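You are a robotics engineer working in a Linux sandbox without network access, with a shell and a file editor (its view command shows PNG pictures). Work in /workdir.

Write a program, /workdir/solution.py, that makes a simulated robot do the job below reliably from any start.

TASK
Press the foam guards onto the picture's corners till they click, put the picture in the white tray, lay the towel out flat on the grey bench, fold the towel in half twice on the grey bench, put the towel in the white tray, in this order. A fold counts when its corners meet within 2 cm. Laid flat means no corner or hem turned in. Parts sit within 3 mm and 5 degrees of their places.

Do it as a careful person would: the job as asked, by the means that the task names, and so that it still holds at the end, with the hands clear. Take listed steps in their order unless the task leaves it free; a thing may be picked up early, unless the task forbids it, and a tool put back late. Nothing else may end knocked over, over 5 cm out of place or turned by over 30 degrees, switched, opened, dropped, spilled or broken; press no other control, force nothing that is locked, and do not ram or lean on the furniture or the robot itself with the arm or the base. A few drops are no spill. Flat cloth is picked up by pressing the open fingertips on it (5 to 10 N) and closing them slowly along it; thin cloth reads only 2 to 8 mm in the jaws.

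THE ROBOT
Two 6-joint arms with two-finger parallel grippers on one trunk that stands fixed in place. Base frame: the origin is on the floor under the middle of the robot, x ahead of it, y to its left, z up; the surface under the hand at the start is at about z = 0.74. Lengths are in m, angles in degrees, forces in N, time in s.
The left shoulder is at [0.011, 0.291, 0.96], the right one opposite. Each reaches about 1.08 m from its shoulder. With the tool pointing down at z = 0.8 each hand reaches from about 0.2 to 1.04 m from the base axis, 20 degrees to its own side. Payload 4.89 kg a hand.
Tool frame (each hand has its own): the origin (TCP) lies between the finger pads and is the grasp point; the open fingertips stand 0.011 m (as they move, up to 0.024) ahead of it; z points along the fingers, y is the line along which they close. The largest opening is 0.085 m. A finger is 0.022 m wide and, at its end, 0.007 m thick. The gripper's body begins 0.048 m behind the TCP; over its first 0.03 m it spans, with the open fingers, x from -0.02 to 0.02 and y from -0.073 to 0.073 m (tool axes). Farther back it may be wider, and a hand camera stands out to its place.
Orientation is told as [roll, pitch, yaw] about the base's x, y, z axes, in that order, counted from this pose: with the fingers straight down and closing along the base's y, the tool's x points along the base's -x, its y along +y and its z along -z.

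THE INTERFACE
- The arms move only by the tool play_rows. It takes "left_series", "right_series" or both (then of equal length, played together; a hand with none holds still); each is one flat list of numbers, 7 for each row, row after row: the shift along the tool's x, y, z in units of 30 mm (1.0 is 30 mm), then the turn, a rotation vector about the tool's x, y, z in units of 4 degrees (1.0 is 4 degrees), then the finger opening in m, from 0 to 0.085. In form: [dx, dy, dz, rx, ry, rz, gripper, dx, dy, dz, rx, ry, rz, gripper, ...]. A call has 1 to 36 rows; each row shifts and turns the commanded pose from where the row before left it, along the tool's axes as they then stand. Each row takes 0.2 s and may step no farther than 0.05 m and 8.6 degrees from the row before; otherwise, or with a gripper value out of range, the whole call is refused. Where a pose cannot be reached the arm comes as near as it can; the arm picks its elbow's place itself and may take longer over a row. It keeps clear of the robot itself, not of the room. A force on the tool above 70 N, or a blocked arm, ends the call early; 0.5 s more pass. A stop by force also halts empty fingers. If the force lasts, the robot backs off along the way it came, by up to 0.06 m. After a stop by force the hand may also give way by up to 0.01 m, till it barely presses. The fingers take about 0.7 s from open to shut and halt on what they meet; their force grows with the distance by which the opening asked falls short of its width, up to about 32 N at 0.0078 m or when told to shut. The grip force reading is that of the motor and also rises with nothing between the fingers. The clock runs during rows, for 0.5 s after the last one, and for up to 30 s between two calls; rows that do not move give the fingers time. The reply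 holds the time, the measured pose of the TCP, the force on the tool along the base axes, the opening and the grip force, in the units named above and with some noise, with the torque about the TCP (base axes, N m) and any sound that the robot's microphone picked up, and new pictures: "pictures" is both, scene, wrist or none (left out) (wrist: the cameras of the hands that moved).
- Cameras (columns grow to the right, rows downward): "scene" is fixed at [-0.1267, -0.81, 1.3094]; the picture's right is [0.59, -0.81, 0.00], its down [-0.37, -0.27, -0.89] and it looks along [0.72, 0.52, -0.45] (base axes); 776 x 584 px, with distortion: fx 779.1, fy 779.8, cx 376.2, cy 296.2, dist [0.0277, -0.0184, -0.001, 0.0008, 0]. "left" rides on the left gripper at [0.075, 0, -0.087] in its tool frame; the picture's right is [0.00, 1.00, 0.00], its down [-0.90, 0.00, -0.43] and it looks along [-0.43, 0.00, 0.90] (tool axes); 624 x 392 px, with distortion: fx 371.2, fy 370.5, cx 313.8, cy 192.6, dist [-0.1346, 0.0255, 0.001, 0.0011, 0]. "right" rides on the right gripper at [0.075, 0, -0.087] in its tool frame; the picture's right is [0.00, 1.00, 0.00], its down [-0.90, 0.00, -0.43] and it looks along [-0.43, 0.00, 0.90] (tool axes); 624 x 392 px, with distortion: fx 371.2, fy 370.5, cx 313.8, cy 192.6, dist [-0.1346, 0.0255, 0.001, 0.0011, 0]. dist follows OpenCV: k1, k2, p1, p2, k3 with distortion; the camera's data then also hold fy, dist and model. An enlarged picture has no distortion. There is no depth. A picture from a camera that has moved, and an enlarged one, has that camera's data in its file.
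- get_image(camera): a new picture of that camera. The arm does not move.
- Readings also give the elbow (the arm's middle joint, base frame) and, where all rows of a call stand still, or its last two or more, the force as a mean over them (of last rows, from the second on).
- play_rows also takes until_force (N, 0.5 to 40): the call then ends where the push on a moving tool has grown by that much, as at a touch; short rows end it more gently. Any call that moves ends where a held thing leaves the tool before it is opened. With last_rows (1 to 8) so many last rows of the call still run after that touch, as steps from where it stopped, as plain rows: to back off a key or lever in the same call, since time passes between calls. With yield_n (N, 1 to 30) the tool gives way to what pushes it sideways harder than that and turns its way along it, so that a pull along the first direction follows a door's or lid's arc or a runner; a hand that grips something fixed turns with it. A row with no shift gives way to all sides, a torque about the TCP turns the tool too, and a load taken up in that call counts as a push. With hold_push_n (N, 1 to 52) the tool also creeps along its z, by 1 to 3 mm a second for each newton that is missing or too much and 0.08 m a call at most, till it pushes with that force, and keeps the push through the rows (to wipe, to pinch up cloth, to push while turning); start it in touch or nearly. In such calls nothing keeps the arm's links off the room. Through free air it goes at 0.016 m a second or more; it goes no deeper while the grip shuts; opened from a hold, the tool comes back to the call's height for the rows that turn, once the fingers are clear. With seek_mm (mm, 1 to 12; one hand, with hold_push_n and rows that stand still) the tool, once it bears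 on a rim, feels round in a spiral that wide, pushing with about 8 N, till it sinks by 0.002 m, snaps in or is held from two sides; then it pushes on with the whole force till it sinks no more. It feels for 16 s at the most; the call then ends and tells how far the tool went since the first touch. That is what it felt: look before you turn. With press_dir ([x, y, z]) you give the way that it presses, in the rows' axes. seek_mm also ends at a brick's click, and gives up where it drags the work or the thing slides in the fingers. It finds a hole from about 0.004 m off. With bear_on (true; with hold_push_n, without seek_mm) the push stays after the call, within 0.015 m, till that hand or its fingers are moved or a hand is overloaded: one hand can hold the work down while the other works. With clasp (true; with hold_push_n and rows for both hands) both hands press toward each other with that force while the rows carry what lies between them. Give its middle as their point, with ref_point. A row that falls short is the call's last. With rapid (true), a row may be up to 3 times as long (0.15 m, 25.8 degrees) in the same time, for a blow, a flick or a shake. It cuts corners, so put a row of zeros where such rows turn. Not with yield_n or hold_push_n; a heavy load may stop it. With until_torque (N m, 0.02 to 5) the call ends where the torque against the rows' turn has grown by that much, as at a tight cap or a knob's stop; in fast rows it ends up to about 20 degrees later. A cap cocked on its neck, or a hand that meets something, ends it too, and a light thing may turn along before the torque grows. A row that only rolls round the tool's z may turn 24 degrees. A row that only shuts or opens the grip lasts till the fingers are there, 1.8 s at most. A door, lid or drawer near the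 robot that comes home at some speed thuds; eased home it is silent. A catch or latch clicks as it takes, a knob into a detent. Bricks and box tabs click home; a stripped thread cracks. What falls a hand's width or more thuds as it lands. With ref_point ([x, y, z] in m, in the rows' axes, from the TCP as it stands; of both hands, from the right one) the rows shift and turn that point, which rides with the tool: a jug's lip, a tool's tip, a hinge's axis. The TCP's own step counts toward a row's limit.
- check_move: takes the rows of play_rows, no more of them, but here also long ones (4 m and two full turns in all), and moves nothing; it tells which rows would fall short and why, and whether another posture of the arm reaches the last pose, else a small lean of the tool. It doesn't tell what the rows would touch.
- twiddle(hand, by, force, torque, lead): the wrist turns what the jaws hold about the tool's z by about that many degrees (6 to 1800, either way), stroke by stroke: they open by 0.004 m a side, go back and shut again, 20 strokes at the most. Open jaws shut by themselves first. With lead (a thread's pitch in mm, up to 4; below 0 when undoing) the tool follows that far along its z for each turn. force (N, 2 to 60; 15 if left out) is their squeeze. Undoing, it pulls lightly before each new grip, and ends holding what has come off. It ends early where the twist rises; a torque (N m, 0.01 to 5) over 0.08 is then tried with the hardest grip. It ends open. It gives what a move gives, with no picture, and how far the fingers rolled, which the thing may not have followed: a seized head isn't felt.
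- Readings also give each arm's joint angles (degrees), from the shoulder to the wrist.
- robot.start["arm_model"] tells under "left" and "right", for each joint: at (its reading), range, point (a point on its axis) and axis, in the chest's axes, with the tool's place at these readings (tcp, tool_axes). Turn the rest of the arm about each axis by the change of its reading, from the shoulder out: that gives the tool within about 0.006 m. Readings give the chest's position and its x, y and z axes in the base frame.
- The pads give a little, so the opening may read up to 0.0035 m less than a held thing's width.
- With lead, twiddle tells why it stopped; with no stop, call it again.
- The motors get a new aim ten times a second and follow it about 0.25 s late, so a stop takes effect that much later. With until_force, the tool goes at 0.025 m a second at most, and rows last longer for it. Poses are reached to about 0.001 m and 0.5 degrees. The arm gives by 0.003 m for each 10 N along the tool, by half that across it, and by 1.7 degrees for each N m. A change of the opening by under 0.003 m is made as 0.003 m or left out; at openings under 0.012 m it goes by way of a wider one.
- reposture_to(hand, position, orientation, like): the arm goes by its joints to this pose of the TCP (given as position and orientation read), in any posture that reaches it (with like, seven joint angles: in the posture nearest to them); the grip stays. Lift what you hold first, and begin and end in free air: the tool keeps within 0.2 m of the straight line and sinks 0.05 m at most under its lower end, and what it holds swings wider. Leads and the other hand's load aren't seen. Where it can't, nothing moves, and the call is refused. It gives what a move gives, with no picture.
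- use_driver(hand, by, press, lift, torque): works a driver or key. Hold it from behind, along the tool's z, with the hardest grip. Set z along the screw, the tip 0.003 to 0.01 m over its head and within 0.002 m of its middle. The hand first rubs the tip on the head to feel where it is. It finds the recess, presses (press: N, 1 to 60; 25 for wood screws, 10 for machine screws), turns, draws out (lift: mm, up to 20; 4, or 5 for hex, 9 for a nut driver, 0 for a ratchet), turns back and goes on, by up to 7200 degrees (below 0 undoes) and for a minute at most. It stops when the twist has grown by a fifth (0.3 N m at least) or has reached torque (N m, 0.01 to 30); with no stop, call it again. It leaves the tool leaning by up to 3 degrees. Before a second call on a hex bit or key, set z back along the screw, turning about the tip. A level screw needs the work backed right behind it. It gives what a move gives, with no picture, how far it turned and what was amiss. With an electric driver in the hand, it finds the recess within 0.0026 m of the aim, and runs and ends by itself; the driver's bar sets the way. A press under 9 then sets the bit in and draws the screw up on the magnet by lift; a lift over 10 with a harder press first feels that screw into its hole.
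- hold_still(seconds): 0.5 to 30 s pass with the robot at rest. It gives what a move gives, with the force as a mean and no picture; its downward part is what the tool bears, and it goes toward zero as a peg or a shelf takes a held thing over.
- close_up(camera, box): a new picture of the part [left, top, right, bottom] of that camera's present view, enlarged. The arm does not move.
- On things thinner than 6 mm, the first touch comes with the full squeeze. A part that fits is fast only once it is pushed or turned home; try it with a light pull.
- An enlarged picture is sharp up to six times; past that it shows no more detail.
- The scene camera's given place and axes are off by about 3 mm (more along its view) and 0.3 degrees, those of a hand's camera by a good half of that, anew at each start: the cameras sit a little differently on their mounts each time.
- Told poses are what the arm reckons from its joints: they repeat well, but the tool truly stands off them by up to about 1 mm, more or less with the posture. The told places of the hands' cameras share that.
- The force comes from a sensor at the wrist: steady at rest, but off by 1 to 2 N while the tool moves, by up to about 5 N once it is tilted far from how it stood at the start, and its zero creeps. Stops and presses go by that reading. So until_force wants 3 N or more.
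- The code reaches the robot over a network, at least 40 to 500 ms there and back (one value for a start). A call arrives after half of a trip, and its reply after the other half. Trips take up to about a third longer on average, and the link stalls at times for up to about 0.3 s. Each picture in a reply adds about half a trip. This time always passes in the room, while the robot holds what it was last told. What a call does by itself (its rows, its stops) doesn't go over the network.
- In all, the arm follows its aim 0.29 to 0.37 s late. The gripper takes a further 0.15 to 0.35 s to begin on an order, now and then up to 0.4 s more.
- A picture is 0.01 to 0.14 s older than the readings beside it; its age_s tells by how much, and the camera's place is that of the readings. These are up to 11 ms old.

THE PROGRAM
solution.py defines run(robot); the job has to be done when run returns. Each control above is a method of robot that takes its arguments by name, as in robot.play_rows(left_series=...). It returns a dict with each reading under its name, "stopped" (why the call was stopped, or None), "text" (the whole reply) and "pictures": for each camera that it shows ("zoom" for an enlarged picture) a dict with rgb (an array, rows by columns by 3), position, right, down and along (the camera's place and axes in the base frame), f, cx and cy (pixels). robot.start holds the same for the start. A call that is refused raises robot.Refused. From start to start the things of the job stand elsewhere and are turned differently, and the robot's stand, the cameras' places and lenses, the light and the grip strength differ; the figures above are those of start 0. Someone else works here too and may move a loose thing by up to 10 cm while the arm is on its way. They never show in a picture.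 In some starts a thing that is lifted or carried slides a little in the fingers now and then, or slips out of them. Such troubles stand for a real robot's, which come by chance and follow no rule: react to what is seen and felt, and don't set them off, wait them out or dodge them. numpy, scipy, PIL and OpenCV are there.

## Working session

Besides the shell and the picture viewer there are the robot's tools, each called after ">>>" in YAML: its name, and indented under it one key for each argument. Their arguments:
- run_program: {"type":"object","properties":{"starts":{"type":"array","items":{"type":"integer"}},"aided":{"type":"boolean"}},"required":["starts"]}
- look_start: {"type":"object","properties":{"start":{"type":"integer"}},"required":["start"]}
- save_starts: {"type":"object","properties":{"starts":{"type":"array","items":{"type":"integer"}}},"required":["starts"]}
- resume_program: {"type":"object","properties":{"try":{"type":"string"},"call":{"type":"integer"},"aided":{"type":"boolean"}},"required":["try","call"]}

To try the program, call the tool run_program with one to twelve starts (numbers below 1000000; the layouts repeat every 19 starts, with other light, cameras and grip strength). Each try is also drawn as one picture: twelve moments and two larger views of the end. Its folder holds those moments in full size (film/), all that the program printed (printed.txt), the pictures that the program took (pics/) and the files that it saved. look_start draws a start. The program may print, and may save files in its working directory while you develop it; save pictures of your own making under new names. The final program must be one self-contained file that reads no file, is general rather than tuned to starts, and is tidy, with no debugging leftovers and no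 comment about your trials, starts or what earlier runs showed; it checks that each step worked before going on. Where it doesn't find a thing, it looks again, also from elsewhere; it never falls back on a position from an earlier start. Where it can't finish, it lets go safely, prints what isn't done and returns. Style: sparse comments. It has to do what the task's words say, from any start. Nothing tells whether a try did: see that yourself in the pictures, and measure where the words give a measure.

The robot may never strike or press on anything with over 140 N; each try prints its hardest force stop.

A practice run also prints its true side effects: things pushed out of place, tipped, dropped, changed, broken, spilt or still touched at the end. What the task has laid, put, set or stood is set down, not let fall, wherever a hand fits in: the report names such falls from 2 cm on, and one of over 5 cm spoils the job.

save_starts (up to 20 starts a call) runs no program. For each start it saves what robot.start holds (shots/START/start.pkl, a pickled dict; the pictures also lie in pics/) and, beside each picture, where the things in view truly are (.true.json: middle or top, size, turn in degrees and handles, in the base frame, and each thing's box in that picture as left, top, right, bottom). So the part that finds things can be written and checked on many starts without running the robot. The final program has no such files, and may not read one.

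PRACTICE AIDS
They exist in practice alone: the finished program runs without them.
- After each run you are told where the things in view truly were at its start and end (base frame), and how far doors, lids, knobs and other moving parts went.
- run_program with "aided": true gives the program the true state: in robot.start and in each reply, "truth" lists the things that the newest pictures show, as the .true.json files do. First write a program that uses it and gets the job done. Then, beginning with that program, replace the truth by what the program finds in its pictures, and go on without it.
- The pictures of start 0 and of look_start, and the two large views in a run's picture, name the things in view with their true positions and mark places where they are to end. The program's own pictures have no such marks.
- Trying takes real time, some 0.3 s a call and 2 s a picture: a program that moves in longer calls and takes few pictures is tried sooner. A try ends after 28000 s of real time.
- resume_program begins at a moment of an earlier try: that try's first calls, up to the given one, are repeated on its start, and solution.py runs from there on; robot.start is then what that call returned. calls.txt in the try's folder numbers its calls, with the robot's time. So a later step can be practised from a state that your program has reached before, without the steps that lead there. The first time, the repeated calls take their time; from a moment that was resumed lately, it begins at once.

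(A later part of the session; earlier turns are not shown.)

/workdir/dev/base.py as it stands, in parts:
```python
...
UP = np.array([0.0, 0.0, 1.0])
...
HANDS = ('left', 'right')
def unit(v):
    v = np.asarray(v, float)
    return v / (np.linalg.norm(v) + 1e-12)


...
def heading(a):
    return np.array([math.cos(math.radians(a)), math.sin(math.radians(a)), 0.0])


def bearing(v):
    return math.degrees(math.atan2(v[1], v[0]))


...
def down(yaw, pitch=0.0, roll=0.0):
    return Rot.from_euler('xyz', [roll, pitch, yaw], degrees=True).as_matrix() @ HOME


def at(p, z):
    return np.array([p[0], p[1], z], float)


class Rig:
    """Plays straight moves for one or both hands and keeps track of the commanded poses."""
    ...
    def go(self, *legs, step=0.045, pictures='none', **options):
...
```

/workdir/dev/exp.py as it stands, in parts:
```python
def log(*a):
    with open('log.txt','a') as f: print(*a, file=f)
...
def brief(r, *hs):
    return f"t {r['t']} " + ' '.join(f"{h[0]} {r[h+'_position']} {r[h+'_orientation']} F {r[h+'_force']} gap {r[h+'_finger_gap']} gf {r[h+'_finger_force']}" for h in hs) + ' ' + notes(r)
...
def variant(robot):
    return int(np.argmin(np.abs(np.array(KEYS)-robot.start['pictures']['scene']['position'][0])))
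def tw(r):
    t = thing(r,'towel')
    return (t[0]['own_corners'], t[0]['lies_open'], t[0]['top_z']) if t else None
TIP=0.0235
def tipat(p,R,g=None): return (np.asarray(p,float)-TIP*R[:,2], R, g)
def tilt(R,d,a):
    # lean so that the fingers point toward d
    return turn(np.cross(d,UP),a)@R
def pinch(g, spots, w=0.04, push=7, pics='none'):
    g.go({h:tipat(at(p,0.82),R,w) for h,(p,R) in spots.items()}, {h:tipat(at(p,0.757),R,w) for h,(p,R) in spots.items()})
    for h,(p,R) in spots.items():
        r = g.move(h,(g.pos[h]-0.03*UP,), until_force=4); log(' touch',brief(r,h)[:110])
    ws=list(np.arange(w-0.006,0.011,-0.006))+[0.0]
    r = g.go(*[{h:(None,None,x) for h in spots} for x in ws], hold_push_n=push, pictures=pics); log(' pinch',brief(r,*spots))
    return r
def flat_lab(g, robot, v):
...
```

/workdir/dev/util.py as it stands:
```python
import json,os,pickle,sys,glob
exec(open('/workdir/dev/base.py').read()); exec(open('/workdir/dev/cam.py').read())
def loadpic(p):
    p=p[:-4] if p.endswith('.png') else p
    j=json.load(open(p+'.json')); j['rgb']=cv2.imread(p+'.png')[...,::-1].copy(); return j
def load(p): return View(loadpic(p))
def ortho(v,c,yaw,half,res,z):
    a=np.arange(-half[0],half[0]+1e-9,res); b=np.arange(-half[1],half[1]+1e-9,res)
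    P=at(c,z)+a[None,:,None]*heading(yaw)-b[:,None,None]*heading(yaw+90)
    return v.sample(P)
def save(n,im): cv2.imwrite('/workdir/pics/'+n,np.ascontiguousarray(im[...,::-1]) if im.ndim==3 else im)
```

View /workdir/pics/m.png

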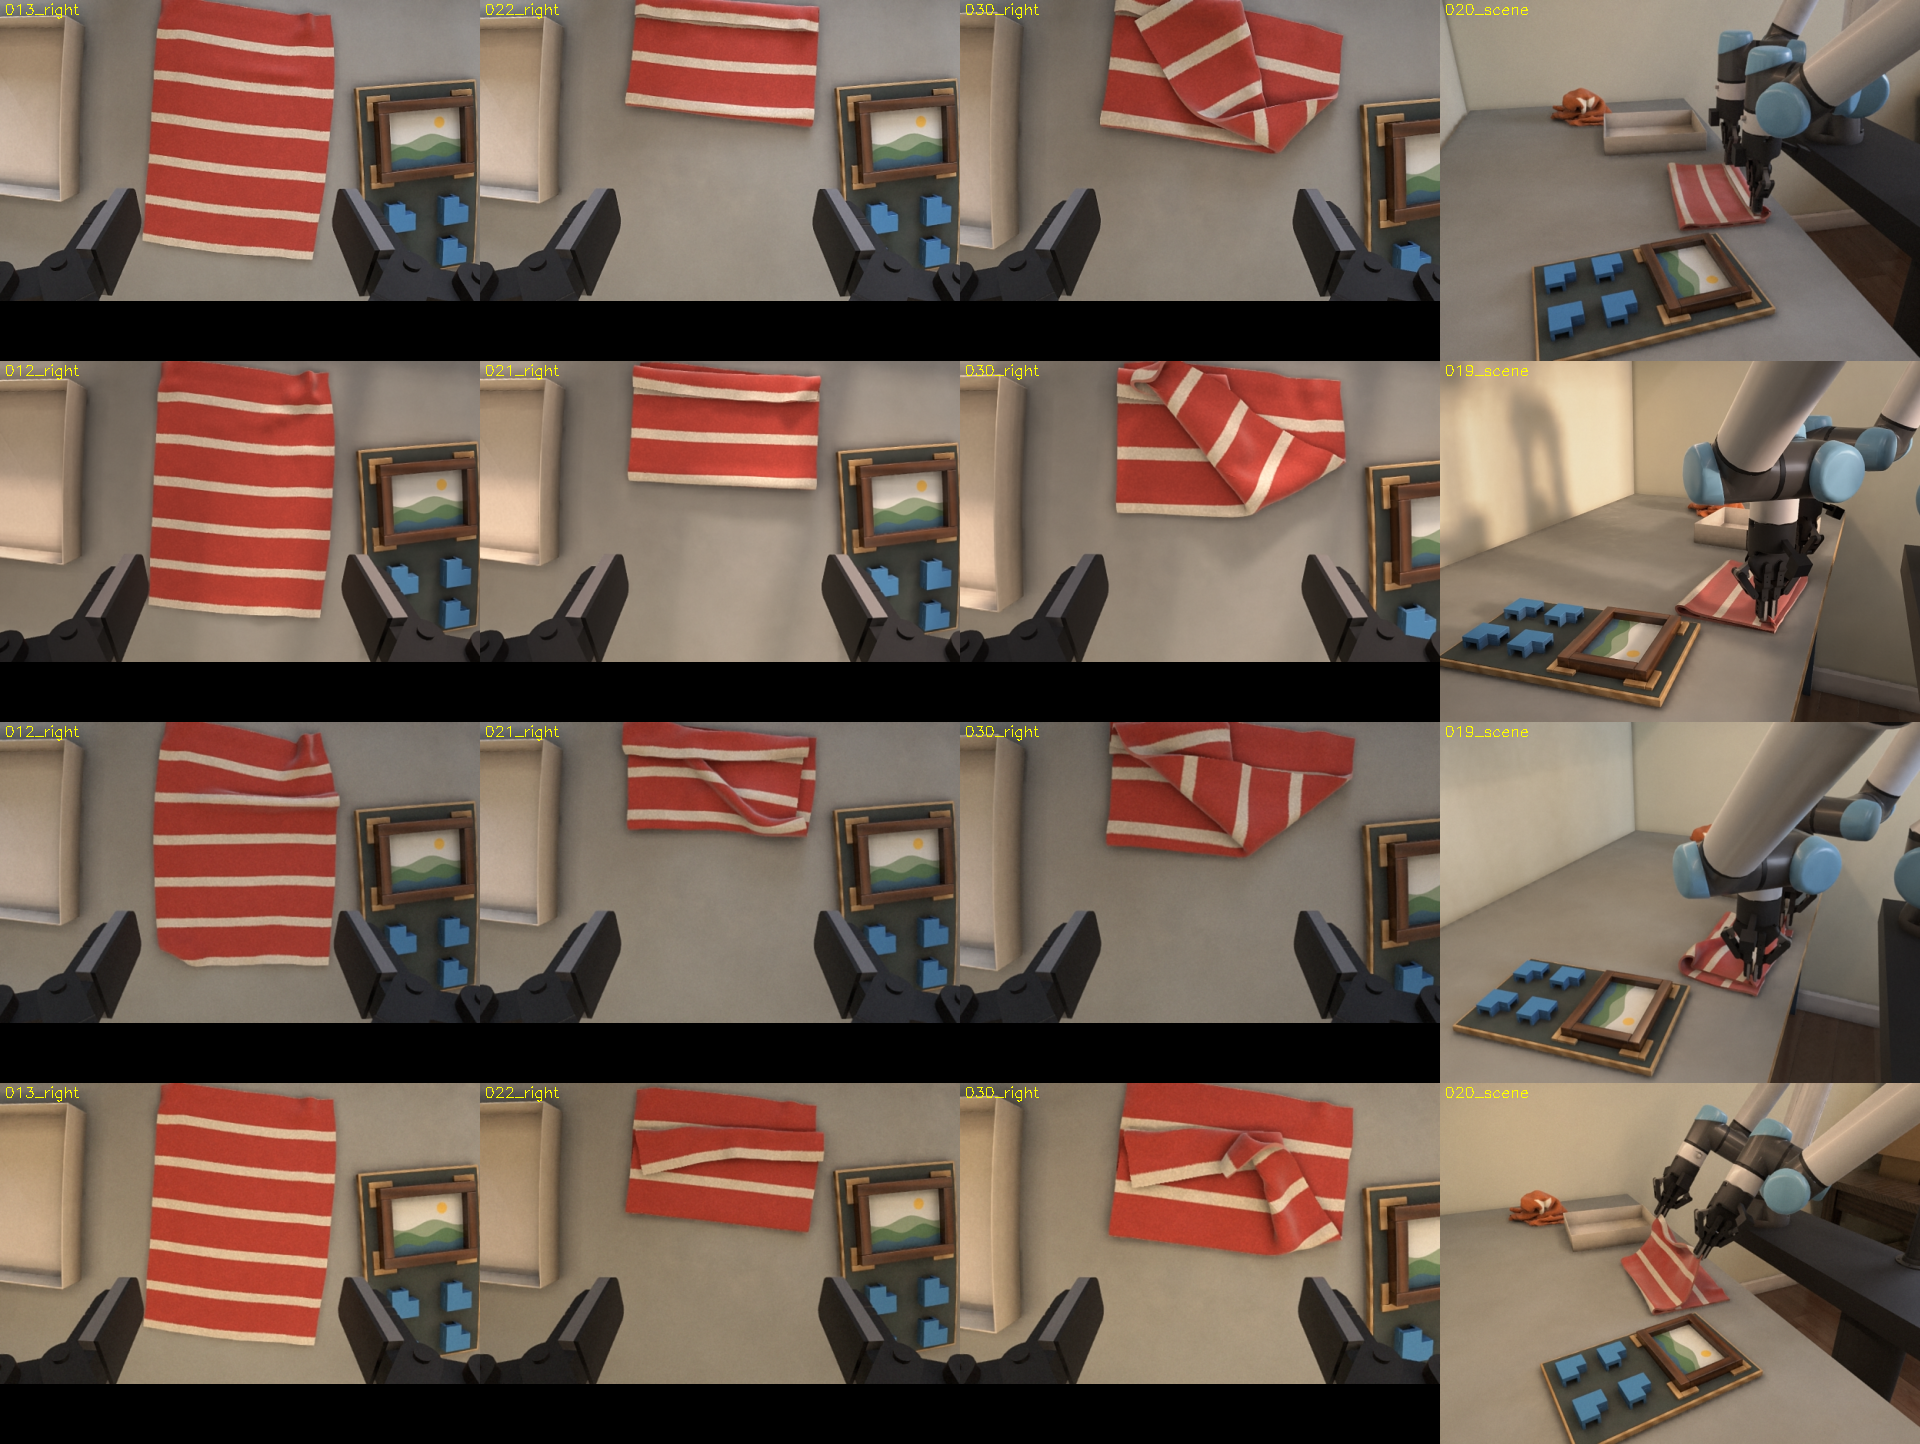

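```bash
cd /workdir; cat > dev/kin.py <<'E'
SIDE = {'left': 1.0, 'right': -1.0}


def norm(v):
    return np.linalg.norm(v, axis=-1, keepdims=True)


def dot(a, b):
    return np.sum(a * b, -1, keepdims=True)


def arm_shape(h, p, R):
    """For tool poses (N x 3, N x 3 x 3): the spare reach, the last joint's angle and capsules round the links."""
    s = -SIDE[h]
    shoulder = np.array([0.06, 0.42 * SIDE[h], 0.96])
    x, y, z = R[..., 0], R[..., 1], R[..., 2]
    wrist = p - 0.242 * z
    d = wrist - shoulder
    rho = np.maximum(np.hypot(d[:, 0], d[:, 1]), 0.135)
    a = np.arctan2(d[:, 1], d[:, 0]) - s * np.arcsin(0.134 / rho)
    f = np.stack([np.cos(a), np.sin(a), 0 * a], -1)
    n = np.cross(UP, f)
    u = np.cross(z, n)
    u /= norm(u) + 1e-9
    knuckle = wrist - 0.1 * u
    n = n * s
    span = knuckle - 0.134 * n - shoulder
    D = norm(span)
    slope = np.arctan2(span[:, 2:], dot(span, f)) + np.arccos(np.clip((0.425 ** 2 + D ** 2 - 0.392 ** 2) / (0.85 * D), -1, 1))
    elbow = shoulder + 0.425 * (np.cos(slope) * f + np.sin(slope) * UP)
    roll = np.degrees(np.arctan2(dot(np.cross(-x, u), z), dot(-x, u)))[:, 0]
    lens = p + 0.075 * x - 0.087 * z
    links = [(shoulder + 0.138 * n, elbow + 0.138 * n, 0.055), (shoulder - 0.1 * UP + 0 * n, shoulder + 0.138 * n, 0.06),
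             (elbow + 0.02 * n, elbow + 0.147 * n, 0.055), (elbow + 0.007 * n, knuckle - 0.127 * n, 0.04),
             (knuckle - 0.147 * n, knuckle, 0.04), (knuckle - 0.01 * u, wrist + 0.01 * u, 0.04),
             (wrist - 0.02 * z, p - 0.09 * z, 0.043), (lens, lens - 0.02 * x - 0.03 * z, 0.025),
             (p - 0.055 * z - 0.04 * y, p - 0.055 * z + 0.04 * y, 0.025), (p - 0.055 * z, p + 0.01 * z, 0.02)]
    return 0.817 - D[:, 0], roll, links


def capsule_gap(a, b):
    (p, p1, r), (q, q1, s) = a, b
    u, v, w = p1 - p, q1 - q, p - q
    uu, uv, vv, uw, vw = dot(u, u), dot(u, v), dot(v, v), dot(u, w), dot(v, w)
    i = np.clip((uv * vw - vv * uw) / (uu * vv - uv * uv + 1e-12), 0, 1)
    j = np.clip((uv * i + vw) / vv, 0, 1)
    i = np.clip((uv * j - uw) / uu, 0, 1)
    return norm(w + i * u - j * v)[:, 0] - r - s
E
cat > dev/e6.py <<'E'
import pickle
def run(robot):
    g = Rig(robot); rng=np.random.default_rng(variant(robot))
    g.go({'left':(np.array([0.5,0.25,0.95]),down(0)),'right':(np.array([0.5,-0.35,0.95]),down(0))})
    out=[]
    for i in range(70):
        c=np.array([rng.uniform(0.3,0.8),rng.uniform(-0.35,0.3),rng.uniform(0.77,1.0)]); a=rng.uniform(-10,190); d=heading(a)*rng.uniform(0.02,0.1)
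        T={}
        for h in HANDS:
            R=tilt(down(rng.uniform(-110,110)),heading(rng.uniform(0,360)),rng.choice([0,0,rng.uniform(0,35)]))
            T[h]=(c+SIDE[h]*d,R)
        if i%4==0:
            T={'left':(np.array([rng.uniform(.15,.4),rng.uniform(0.1,.5),rng.uniform(.77,1.1)]),T['left'][1]),'right':(g.pos['right'],g.rot['right'])}
        ser={}
        for h in HANDS:
            rv=Rot.from_matrix(g.rot[h].T@T[h][1]).as_rotvec(degrees=True)
            ser[h]=[]; R=g.rot[h]
            for k in range(30):
                ser[h]+=[float(x) for x in (*(R.T@(T[h][0]-g.pos[h])/30/0.03),*(rv/30/4),0.04)]
                R=R@Rot.from_rotvec(rv/30,degrees=True).as_matrix()
        r=robot.check_move(left_series=ser['left'],right_series=ser['right'])
        out.append((dict(g.pos),dict(g.rot),T,r['text']))
    pickle.dump(out,open('chk.pkl','wb'))
E
cat dev/base.py dev/cam.py dev/kin.py dev/exp.py dev/e6.py > solution.py
```

```text
(no output)
```

>>> run_program:
  starts: [9,28,47]

```text
start 9: the program ran to its end; ended at 14 s after 71 calls; force stops 0; side effects: none; picture: runs/007_start9/film.png
truly, at the start (base frame, m): corner guard middle [0.774, 0.004, 0.763], turned 96.0 degrees; corner guard middle [0.699, -0.004, 0.763], turned 96.0 degrees; corner guard middle [0.764, 0.103, 0.763], turned 96.0 degrees; corner guard middle [0.688, 0.095, 0.763], turned 96.0 degrees; picture middle [0.566, 0.032, 0.764], turned 96.0 degrees; white tray top [0.516, -0.661, 0.744], turned -94.0 degrees; towel middle [0.536, -0.218, 0.761], its own corners [[0.495, -0.244, 0.743], [0.578, -0.324, 0.743], [0.561, -0.082, 0.743], [0.383, -0.206, 0.743]], 29% lying open; grey bench top [0.72, -0.32, 0.74], turned -90.0 degrees; picture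 board middle [0.644, 0.04, 0.749], turned 96.0 degrees; white tray middle [0.516, -0.661, 0.767], turned -94.0 degrees
truly, at the end (base frame, m): corner guard middle [0.774, 0.004, 0.763], turned 96.0 degrees; corner guard middle [0.699, -0.004, 0.763], turned 96.0 degrees; corner guard middle [0.764, 0.103, 0.763], turned 96.0 degrees; corner guard middle [0.688, 0.095, 0.763], turned 96.0 degrees; picture middle [0.566, 0.032, 0.764], turned 96.0 degrees; towel middle [0.536, -0.218, 0.761], its own corners [[0.495, -0.244, 0.743], [0.578, -0.324, 0.743], [0.561, -0.082, 0.743], [0.383, -0.206, 0.743]], 29% lying open; grey bench top [0.72, -0.32, 0.74], turned -90.0 degrees; picture board middle [0.644, 0.04, 0.749], turned 96.0 degrees; white tray middle [0.516, -0.661, 0.767], turned -94.0 degrees

start 28: the program ran to its end; ended at 31 s after 71 calls; force stops 0; side effects: none; picture: runs/007_start28/film.png
truly, at the start (base frame, m): corner guard middle [0.774, 0.004, 0.763], turned 96.0 degrees; corner guard middle [0.699, -0.004, 0.763], turned 96.0 degrees; corner guard middle [0.764, 0.104, 0.763], turned 96.0 degrees; corner guard middle [0.688, 0.096, 0.763], turned 96.0 degrees; picture middle [0.566, 0.032, 0.764], turned 96.0 degrees; white tray top [0.516, -0.66, 0.744], turned -94.0 degrees; towel middle [0.536, -0.218, 0.761], its own corners [[0.495, -0.244, 0.743], [0.578, -0.324, 0.743], [0.562, -0.082, 0.743], [0.383, -0.206, 0.743]], 29% lying open; grey bench top [0.72, -0.32, 0.74], turned -90.0 degrees; picture board middle [0.644, 0.04, 0.749], turned 96.0 degrees; white tray middle [0.516, -0.66, 0.767], turned -94.0 degrees
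truly, at the end (base frame, m): corner guard middle [0.774, 0.004, 0.763], turned 96.0 degrees; corner guard middle [0.699, -0.004, 0.763], turned 96.0 degrees; corner guard middle [0.764, 0.104, 0.763], turned 96.0 degrees; corner guard middle [0.688, 0.096, 0.763], turned 96.0 degrees; picture middle [0.566, 0.032, 0.764], turned 96.0 degrees; towel middle [0.536, -0.218, 0.761], its own corners [[0.495, -0.244, 0.743], [0.578, -0.324, 0.743], [0.562, -0.082, 0.743], [0.383, -0.206, 0.743]], 29% lying open; grey bench top [0.72, -0.32, 0.74], turned -90.0 degrees; picture board middle [0.644, 0.04, 0.749], turned 96.0 degrees; white tray middle [0.516, -0.66, 0.767], turned -94.0 degrees

start 47: the program ran to its end; ended at 6 s after 71 calls; force stops 0; side effects: none; picture: runs/007_start47/film.png
truly, at the start (base frame, m): corner guard middle [0.774, 0.004, 0.763], turned 96.0 degrees; corner guard middle [0.699, -0.004, 0.763], turned 96.0 degrees; corner guard middle [0.764, 0.103, 0.763], turned 96.0 degrees; corner guard middle [0.688, 0.095, 0.763], turned 96.0 degrees; picture middle [0.566, 0.032, 0.764], turned 96.0 degrees; white tray top [0.516, -0.661, 0.744], turned -94.0 degrees; towel middle [0.536, -0.218, 0.761], its own corners [[0.495, -0.244, 0.743], [0.578, -0.324, 0.743], [0.561, -0.082, 0.743], [0.383, -0.206, 0.743]], 29% lying open; grey bench top [0.72, -0.32, 0.74], turned -90.0 degrees; picture board middle [0.644, 0.04, 0.749], turned 96.0 degrees; white tray middle [0.516, -0.661, 0.767], turned -94.0 degrees
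truly, at the end (base frame, m): corner guard middle [0.774, 0.004, 0.763], turned 96.0 degrees; corner guard middle [0.699, -0.004, 0.763], turned 96.0 degrees; corner guard middle [0.764, 0.103, 0.763], turned 96.0 degrees; corner guard middle [0.688, 0.095, 0.763], turned 96.0 degrees; picture middle [0.566, 0.032, 0.764], turned 96.0 degrees; towel middle [0.536, -0.218, 0.761], its own corners [[0.495, -0.244, 0.743], [0.578, -0.324, 0.743], [0.561, -0.082, 0.743], [0.383, -0.206, 0.743]], 29% lying open; grey bench top [0.72, -0.32, 0.74], turned -90.0 degrees; picture board middle [0.644, 0.04, 0.749], turned 96.0 degrees; white tray middle [0.516, -0.661, 0.767], turned -94.0 degrees
```

```bash
cd /workdir; python3 -c "
import pickle
for o in pickle.load(open('runs/007_start9/chk.pkl','rb'))[:8]: print(o[3][:700]); print()
"
```

```text
every row is in reach

every row is in reach

every row is in reach

every row is in reach

every row is in reach

right hand would fall short: row 28, 29, 30 (row 28: the arm would meet the other arm; short by 0.013 m and 0.0 degrees; no clear posture reaches the last pose from here; it does with the tool turned by [-14.0, 4.0, 0.0] degrees about the base axes)

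left hand would fall short: row 28, 29, 30 (row 28: joint 3 at its end (1 is at the shoulder); short by 0.013 m and 2.0 degrees; no clear posture reaches the last pose from here; it does with the tool turned by [-14.0, -27.0, -1.0] degrees about the base axes)

right hand would fall short: row 24, 25, 26, 27, 28, 29, 30 (row 24: joint 3 at its end (1 is at the shoulder); short by 0.008 m and 1.0 degrees; no clear posture reaches the last pose from here)
```

```bash
cd /workdir; cat > /tmp/a.py <<'E'
exec(open('/workdir/dev/util.py').read()); exec(open('/workdir/dev/kin.py').read())
import re
ok=[]
for f in glob.glob('/workdir/runs/007*/chk.pkl'):
  for P,Rs,T,text in pickle.load(open(f,'rb')):
    S={}
    for h in HANDS:
        rv=Rot.from_matrix(Rs[h].T@T[h][1]).as_rotvec(); k=np.arange(1,31)/30
        S[h]=arm_shape(h,P[h]+k[:,None]*(T[h][0]-P[h]),Rs[h]@Rot.from_rotvec(k[:,None]*rv).as_matrix())
    G=np.array([[capsule_gap(a,b) for b in S['right'][2]] for a in S['left'][2]])
    own={h:np.array([[capsule_gap(a,b) for b in S[h][2][4:]] for a in S[h][2][:2]]) for h in HANDS}
    m=re.findall(r'(left|right) hand would fall short.*?\(row (\d+): (.*?); short by ([\d.]+)',text)
    if not m:
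        ok.append((G.min(),min(own[h].min() for h in HANDS),min(S[h][0].min() for h in HANDS),np.unravel_index(G.min(2).argmin(),(10,10)))); continue
    h,row,why,sh=min(m,key=lambda x:int(x[1])); i=int(row)-1
    j=np.unravel_index(G[:,:,i].argmin(),(10,10))
    print(why[:34],h,sh,'gap %.3f prev %.3f'%(G[:,:,i].min(),G[:,:,i-1].min()),tuple(map(int,j)),'own %.3f %.3f'%(own[h][:,:,i].min(),own[h][:,:,i-1].min()),'spare %.3f %.3f'%(S[h][0][i],S[h][0][i-1]), 'roll %d'%S[h][1][i], T[h][0].round(2) if 'body' in why else '')
print(sorted([(round(o[0],3),tuple(map(int,o[3]))) for o in ok])[:12]); print(np.sort([o[1] for o in ok])[:10].round(3)); print(np.sort([o[2] for o in ok])[:10].round(3))
E
python3 /tmp/a.py | sort | sed 's/np.float64//g; s/the arm would meet//' | awk '!/joint 3/ || NR%4==0'
```

```text
[((-0.084), (6, 6)), ((-0.078), (6, 6)), ((-0.073), (5, 6)), ((-0.071), (5, 5)), ((-0.066), (7, 6)), ((-0.037), (7, 7)), ((-0.031), (8, 8)), ((-0.029), (8, 7)), ((-0.028), (8, 8)), ((-0.025), (8, 8)), ((-0.022), (5, 5)), ((-0.022), (8, 8))]
[-0.004  0.004  0.011  0.012  0.018  0.019  0.02   0.021  0.024  0.028]
[0.018 0.046 0.05  0.052 0.064 0.064 0.078 0.081 0.081 0.093]
joint 3 at its end (1 is at the sh left 0.007 gap -0.013 prev -0.003 (8, 7) own 0.293 0.287 spare -0.006 0.010 roll -42 
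joint 3 at its end (1 is at the sh left 0.013 gap 0.023 prev 0.035 (6, 7) own 0.299 0.287 spare -0.012 0.003 roll -41 
joint 3 at its end (1 is at the sh left 0.022 gap 0.028 prev 0.039 (5, 6) own 0.306 0.289 spare -0.019 -0.002 roll -36 
 the other arm left 0.003 gap -0.005 prev 0.014 (5, 6) own 0.288 0.287 spare 0.241 0.255 roll 131 
 the other arm left 0.003 gap -0.034 prev -0.023 (7, 7) own 0.287 0.287 spare 0.002 0.018 roll 107 
 the other arm left 0.004 gap -0.010 prev 0.008 (5, 5) own 0.287 0.287 spare 0.085 0.098 roll -11 
 the other arm left 0.004 gap -0.023 prev -0.017 (6, 8) own 0.288 0.288 spare 0.237 0.246 roll 28 
 the other arm left 0.004 gap -0.029 prev -0.014 (8, 8) own 0.287 0.287 spare 0.035 0.051 roll 20 
 the other arm left 0.004 gap -0.052 prev -0.045 (6, 7) own 0.239 0.239 spare 0.399 0.400 roll -16 
 the other arm left 0.004 gap -0.065 prev -0.056 (6, 7) own 0.287 0.287 spare 0.105 0.116 roll 36 
 the other arm left 0.005 gap -0.026 prev -0.008 (5, 5) own 0.233 0.233 spare 0.411 0.411 roll 90 
 the other arm left 0.005 gap -0.028 prev -0.012 (7, 6) own 0.289 0.289 spare 0.233 0.241 roll 62 
 the other arm left 0.006 gap -0.001 prev 0.013 (5, 5) own 0.124 0.129 spare 0.564 0.558 roll -57 
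 the other arm left 0.006 gap -0.007 prev 0.003 (6, 6) own 0.289 0.289 spare 0.200 0.210 roll -24 
 the other arm left 0.006 gap -0.040 prev -0.037 (7, 6) own 0.246 0.246 spare 0.387 0.387 roll 90 
 the other arm left 0.006 gap -0.048 prev -0.028 (6, 7) own 0.255 0.253 spare 0.371 0.373 roll 68 
 the other arm left 0.007 gap -0.020 prev 0.002 (6, 7) own 0.287 0.287 spare 0.139 0.154 roll -11 
 the other arm left 0.007 gap -0.028 prev -0.025 (8, 8) own 0.243 0.242 spare 0.392 0.394 roll 26 
 the other arm left 0.008 gap -0.014 prev 0.003 (5, 5) own 0.288 0.288 spare 0.236 0.246 roll 56 
 the other arm left 0.008 gap -0.017 prev -0.003 (6, 5) own 0.287 0.287 spare 0.087 0.100 roll 40 
 the other arm left 0.008 gap -0.027 prev -0.014 (7, 8) own 0.209 0.209 spare 0.450 0.451 roll 58 
 the other arm left 0.008 gap -0.043 prev -0.027 (6, 7) own 0.280 0.278 spare 0.298 0.306 roll 132 
 the other arm left 0.008 gap -0.059 prev -0.042 (7, 6) own 0.288 0.288 spare 0.126 0.138 roll 87 
 the other arm left 0.009 gap -0.011 prev 0.006 (5, 5) own 0.287 0.287 spare 0.108 0.123 roll 48 
 the other arm left 0.009 gap -0.018 prev -0.000 (5, 5) own 0.287 0.287 spare 0.067 0.080 roll 4 
 the other arm left 0.01 gap -0.033 prev -0.019 (8, 8) own 0.274 0.271 spare 0.324 0.330 roll -11 
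 the other arm left 0.01 gap -0.053 prev -0.055 (6, 7) own 0.288 0.288 spare 0.223 0.232 roll 110 
 the other arm left 0.011 gap -0.023 prev -0.013 (6, 7) own 0.287 0.287 spare 0.058 0.072 roll 120 
 the other arm left 0.012 gap -0.014 prev 0.008 (5, 6) own 0.289 0.289 spare 0.225 0.235 roll -8 
 the other arm left 0.012 gap -0.021 prev -0.006 (5, 5) own 0.287 0.286 spare 0.260 0.270 roll 5 
 the other arm left 0.012 gap -0.055 prev -0.055 (6, 7) own 0.288 0.288 spare 0.103 0.116 roll 78 
 the other arm left 0.013 gap -0.013 prev -0.007 (5, 5) own 0.287 0.287 spare 0.026 0.044 roll 48 
 the other arm left 0.013 gap -0.015 prev -0.006 (5, 5) own 0.280 0.278 spare 0.302 0.310 roll 39 
 the other arm left 0.013 gap -0.056 prev -0.052 (6, 7) own 0.288 0.288 spare 0.105 0.119 roll 104 
 the other arm left 0.014 gap -0.014 prev 0.001 (5, 5) own 0.287 0.287 spare 0.086 0.100 roll -41 
 the other arm left 0.018 gap -0.027 prev -0.005 (6, 6) own 0.288 0.288 spare 0.104 0.119 roll 25 
 the other arm right 0.005 gap -0.014 prev 0.004 (6, 5) own 0.287 0.287 spare 0.137 0.149 roll 28 
 the other arm right 0.006 gap -0.013 prev -0.009 (5, 5) own 0.288 0.288 spare 0.169 0.180 roll -76 
 the other arm right 0.006 gap -0.013 prev 0.007 (6, 6) own 0.287 0.287 spare 0.161 0.179 roll 13 
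 the other arm right 0.006 gap -0.044 prev -0.026 (7, 6) own 0.288 0.288 spare 0.169 0.179 roll 22 
 the other arm right 0.008 gap -0.022 prev -0.000 (7, 6) own 0.278 0.274 spare 0.309 0.320 roll -68 
 the other arm right 0.011 gap -0.002 prev 0.007 (5, 5) own 0.287 0.286 spare 0.257 0.269 roll -62 
 the other arm right 0.013 gap -0.018 prev 0.000 (5, 5) own 0.289 0.289 spare 0.224 0.238 roll -69 
 the other arm right 0.013 gap -0.020 prev -0.001 (5, 5) own 0.288 0.288 spare 0.168 0.182 roll 3 
 the other arm right 0.013 gap -0.043 prev -0.030 (7, 7) own 0.287 0.287 spare 0.109 0.126 roll -34 
 the other arm right 0.014 gap -0.036 prev -0.044 (7, 7) own 0.288 0.288 spare 0.220 0.231 roll -97 
 the other arm right 0.014 gap -0.048 prev -0.037 (7, 6) own 0.288 0.288 spare 0.117 0.133 roll 7 
 the other arm right 0.015 gap -0.043 prev -0.045 (7, 6) own 0.288 0.288 spare 0.083 0.100 roll -2 
 the other arm right 0.016 gap -0.021 prev -0.006 (6, 5) own 0.287 0.287 spare 0.137 0.151 roll -134 
 the other arm right 0.018 gap -0.024 prev -0.005 (5, 5) own 0.288 0.288 spare 0.192 0.207 roll -28 
 the other arm right 0.02 gap -0.041 prev -0.036 (7, 7) own 0.287 0.287 spare 0.013 0.030 roll -134 
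 the other arm right 0.021 gap -0.028 prev -0.009 (8, 8) own 0.287 0.287 spare 0.046 0.063 roll -39 
 the other arm right 0.022 gap -0.039 prev -0.043 (8, 8) own 0.289 0.289 spare 0.194 0.211 roll -103 
 the robot's bod left 0.003 gap 0.357 prev 0.364 (2, 2) own 0.036 0.045 spare 0.665 0.656 roll -7 [0.26 0.49 0.81]
 the robot's bod left 0.003 gap 0.376 prev 0.381 (6, 1) own 0.089 0.093 spare 0.607 0.602 roll 90 [0.18 0.26 0.77]
 the robot's bod left 0.004 gap 0.212 prev 0.232 (2, 0) own 0.062 0.070 spare 0.482 0.485 roll -76 [0.21 0.47 1.06]
 the robot's bod left 0.004 gap 0.421 prev 0.430 (0, 0) own 0.017 0.029 spare 0.662 0.653 roll -53 [0.16 0.37 0.84]
 the robot's bod left 0.005 gap 0.379 prev 0.392 (2, 0) own 0.013 0.024 spare 0.618 0.613 roll 24 [0.26 0.37 0.91]
 the robot's bod left 0.005 gap 0.446 prev 0.446 (1, 1) own 0.034 0.043 spare 0.668 0.658 roll 32 [0.2  0.28 0.82]
 the robot's bod left 0.006 gap 0.306 prev 0.316 (2, 2) own 0.035 0.041 spare 0.667 0.660 roll -45 [0.28 0.47 0.85]
 the robot's bod left 0.006 gap 0.447 prev 0.446 (1, 1) own 0.032 0.043 spare 0.666 0.657 roll 43 [0.17 0.32 0.83]
 the robot's bod left 0.007 gap 0.446 prev 0.447 (0, 1) own 0.038 0.052 spare 0.522 0.521 roll 48 [0.15 0.3  1.01]
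 the robot's bod left 0.008 gap 0.300 prev 0.324 (2, 0) own 0.017 0.025 spare 0.656 0.650 roll -55 [0.23 0.42 0.87]
 the robot's bod left 0.01 gap 0.185 prev 0.223 (2, 0) own 0.024 0.038 spare 0.487 0.493 roll -49 [0.15 0.46 1.07]
 the robot's bod left 0.01 gap 0.399 prev 0.408 (2, 0) own 0.030 0.038 spare 0.673 0.664 roll -58 [0.24 0.36 0.84]
 the robot's bod left 0.011 gap 0.446 prev 0.446 (1, 1) own 0.003 0.014 spare 0.621 0.616 roll -1 [0.18 0.28 0.9 ]
 the robot's bod left 0.012 gap 0.280 prev 0.308 (2, 0) own 0.025 0.040 spare 0.578 0.575 roll -63 [0.2  0.45 0.96]
```

```bash
cd /workdir; cat > dev/e7.py <<'E'
V=[ # w,push,b,kind
 (40,7,15,0),(40,12,15,0),(40,20,15,0),(60,7,15,0),(60,12,15,0),(80,10,15,0),(40,7,25,0),(60,12,25,0),(40,4,15,0),(60,7,8,0),(50,7,17,1),(70,12,25,1)]
def lay(g, start, d, L, sep, R, endtilt=0, zend=0.752, tag=''):
    # hang with the middle over start, then lay along d
    e=unit(at(R['e'],0))
    def P(s,z,a=0,gr=None,**k): return {**{h:tipat(at(start+d*s+SIDE[h]*e*sep/2,z),tilt(R[h],d,-a),gr) for h in HANDS},**k}
    top=0.74+L+0.02
    g.go({h:(at(g.pos[h],top+TIP),) for h in HANDS}|{'step':0.03},P(-0.02,top,step=0.03),P(-0.02,top,rows=3))
    r=g.go(P(L-0.03,0.78,endtilt*0.7,step=0.02),P(L+0.02,zend,endtilt,step=0.015),pictures='scene'); log(' held'+tag,brief(r,*HANDS),tw(r))
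    g.go({h:(None,None,0.04) for h in HANDS}|{'rows':3},{h:(g.pos[h]+0.03*UP+0.01*d,) for h in HANDS}|{'step':0.015},{h:(at(g.pos[h],0.9),R[h]) for h in HANDS})
def run(robot):
    g = Rig(robot); v=variant(robot); w,push,b,kind=V[v]; log('V',v,V[v])
    flat_lab(g,robot,v)
    r=top(g,[0.58,-0.27]); C=np.array(tw(r)[0]); log('FLAT',tw(r))
    ml,mr=(C[1]+C[2])/2,(C[0]+C[3])/2; e=unit(at(ml-mr,0)); R=down(bearing(e)-180)
    pinch(g,{'left':(ml-e*0.015,R),'right':(mr+e*0.015,R)})
    sep=np.linalg.norm((g.pos['left']-g.pos['right'])[:2])-0.002
    X=np.array([1.,0,0]); Y=np.array([0,1.,0])
    lay(g,np.array([0.57,-0.14,0]),-Y,0.21,sep,{'left':down(0),'right':down(0),'e':-X},endtilt=25*(v%2))
    r=top(g,[0.56,-0.27],1.0); C=np.array(tw(r)[0]); log('FOLD1',tw(r), 'ERR',((C[1]-C[2])*1000).round(),((C[0]-C[3])*1000).round())
    A=(C[1]+C[2])/2; B=(C[0]+C[3])/2; m=(A+B)/2; e=np.cross(UP,unit(at(B-A,0)))
    if e[1]<0: e=-e
    y=bearing(e)
    Rs={'left':down(y-180),'right':down(y)} if kind==0 else {h:down(y-90) for h in HANDS}
    pinch(g,{'left':(m-e*b/1000,Rs['left']),'right':(m-e*(0.2-b/1000),Rs['right'])},w/1000,push,'both')
    sep=np.linalg.norm((g.pos['left']-g.pos['right'])[:2])-0.002
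    lay(g,np.array([0.62,-0.26,0]),-X,0.15,sep,{**Rs,'e':e},endtilt=25*(v%2),zend=0.762)
    r=top(g,[0.55,-0.26],0.98); C=np.array(tw(r)[0]); log('FOLD2',tw(r),'ERR',((C-C.mean(0))*1000).round()[:,:2].tolist())
    c=C.mean(0); Rs={'left':down(-90),'right':down(90)}
    off=0.135-w/2000+(0.012 if v%2 else -0.006)
    pinch(g,{'left':(c-X*off-Y*0.018,Rs['left']),'right':(c-X*off-Y*0.182,Rs['right'])},w/1000,push,'both')
    sep=np.linalg.norm((g.pos['left']-g.pos['right'])[:2])-0.002
    lay(g,np.array([0.62,-0.26,0]),-X,0.14,sep,{**Rs,'e':Y},zend=0.762)
    r=top(g,[0.55,-0.26],0.98); C=np.array(tw(r)[0]); log('MOVED',tw(r),'ERR',((C-C.mean(0))*1000).round()[:,:2].tolist())
E
cat dev/base.py dev/cam.py dev/kin.py dev/exp.py dev/e7.py > solution.py
```

```text
(no output)
```

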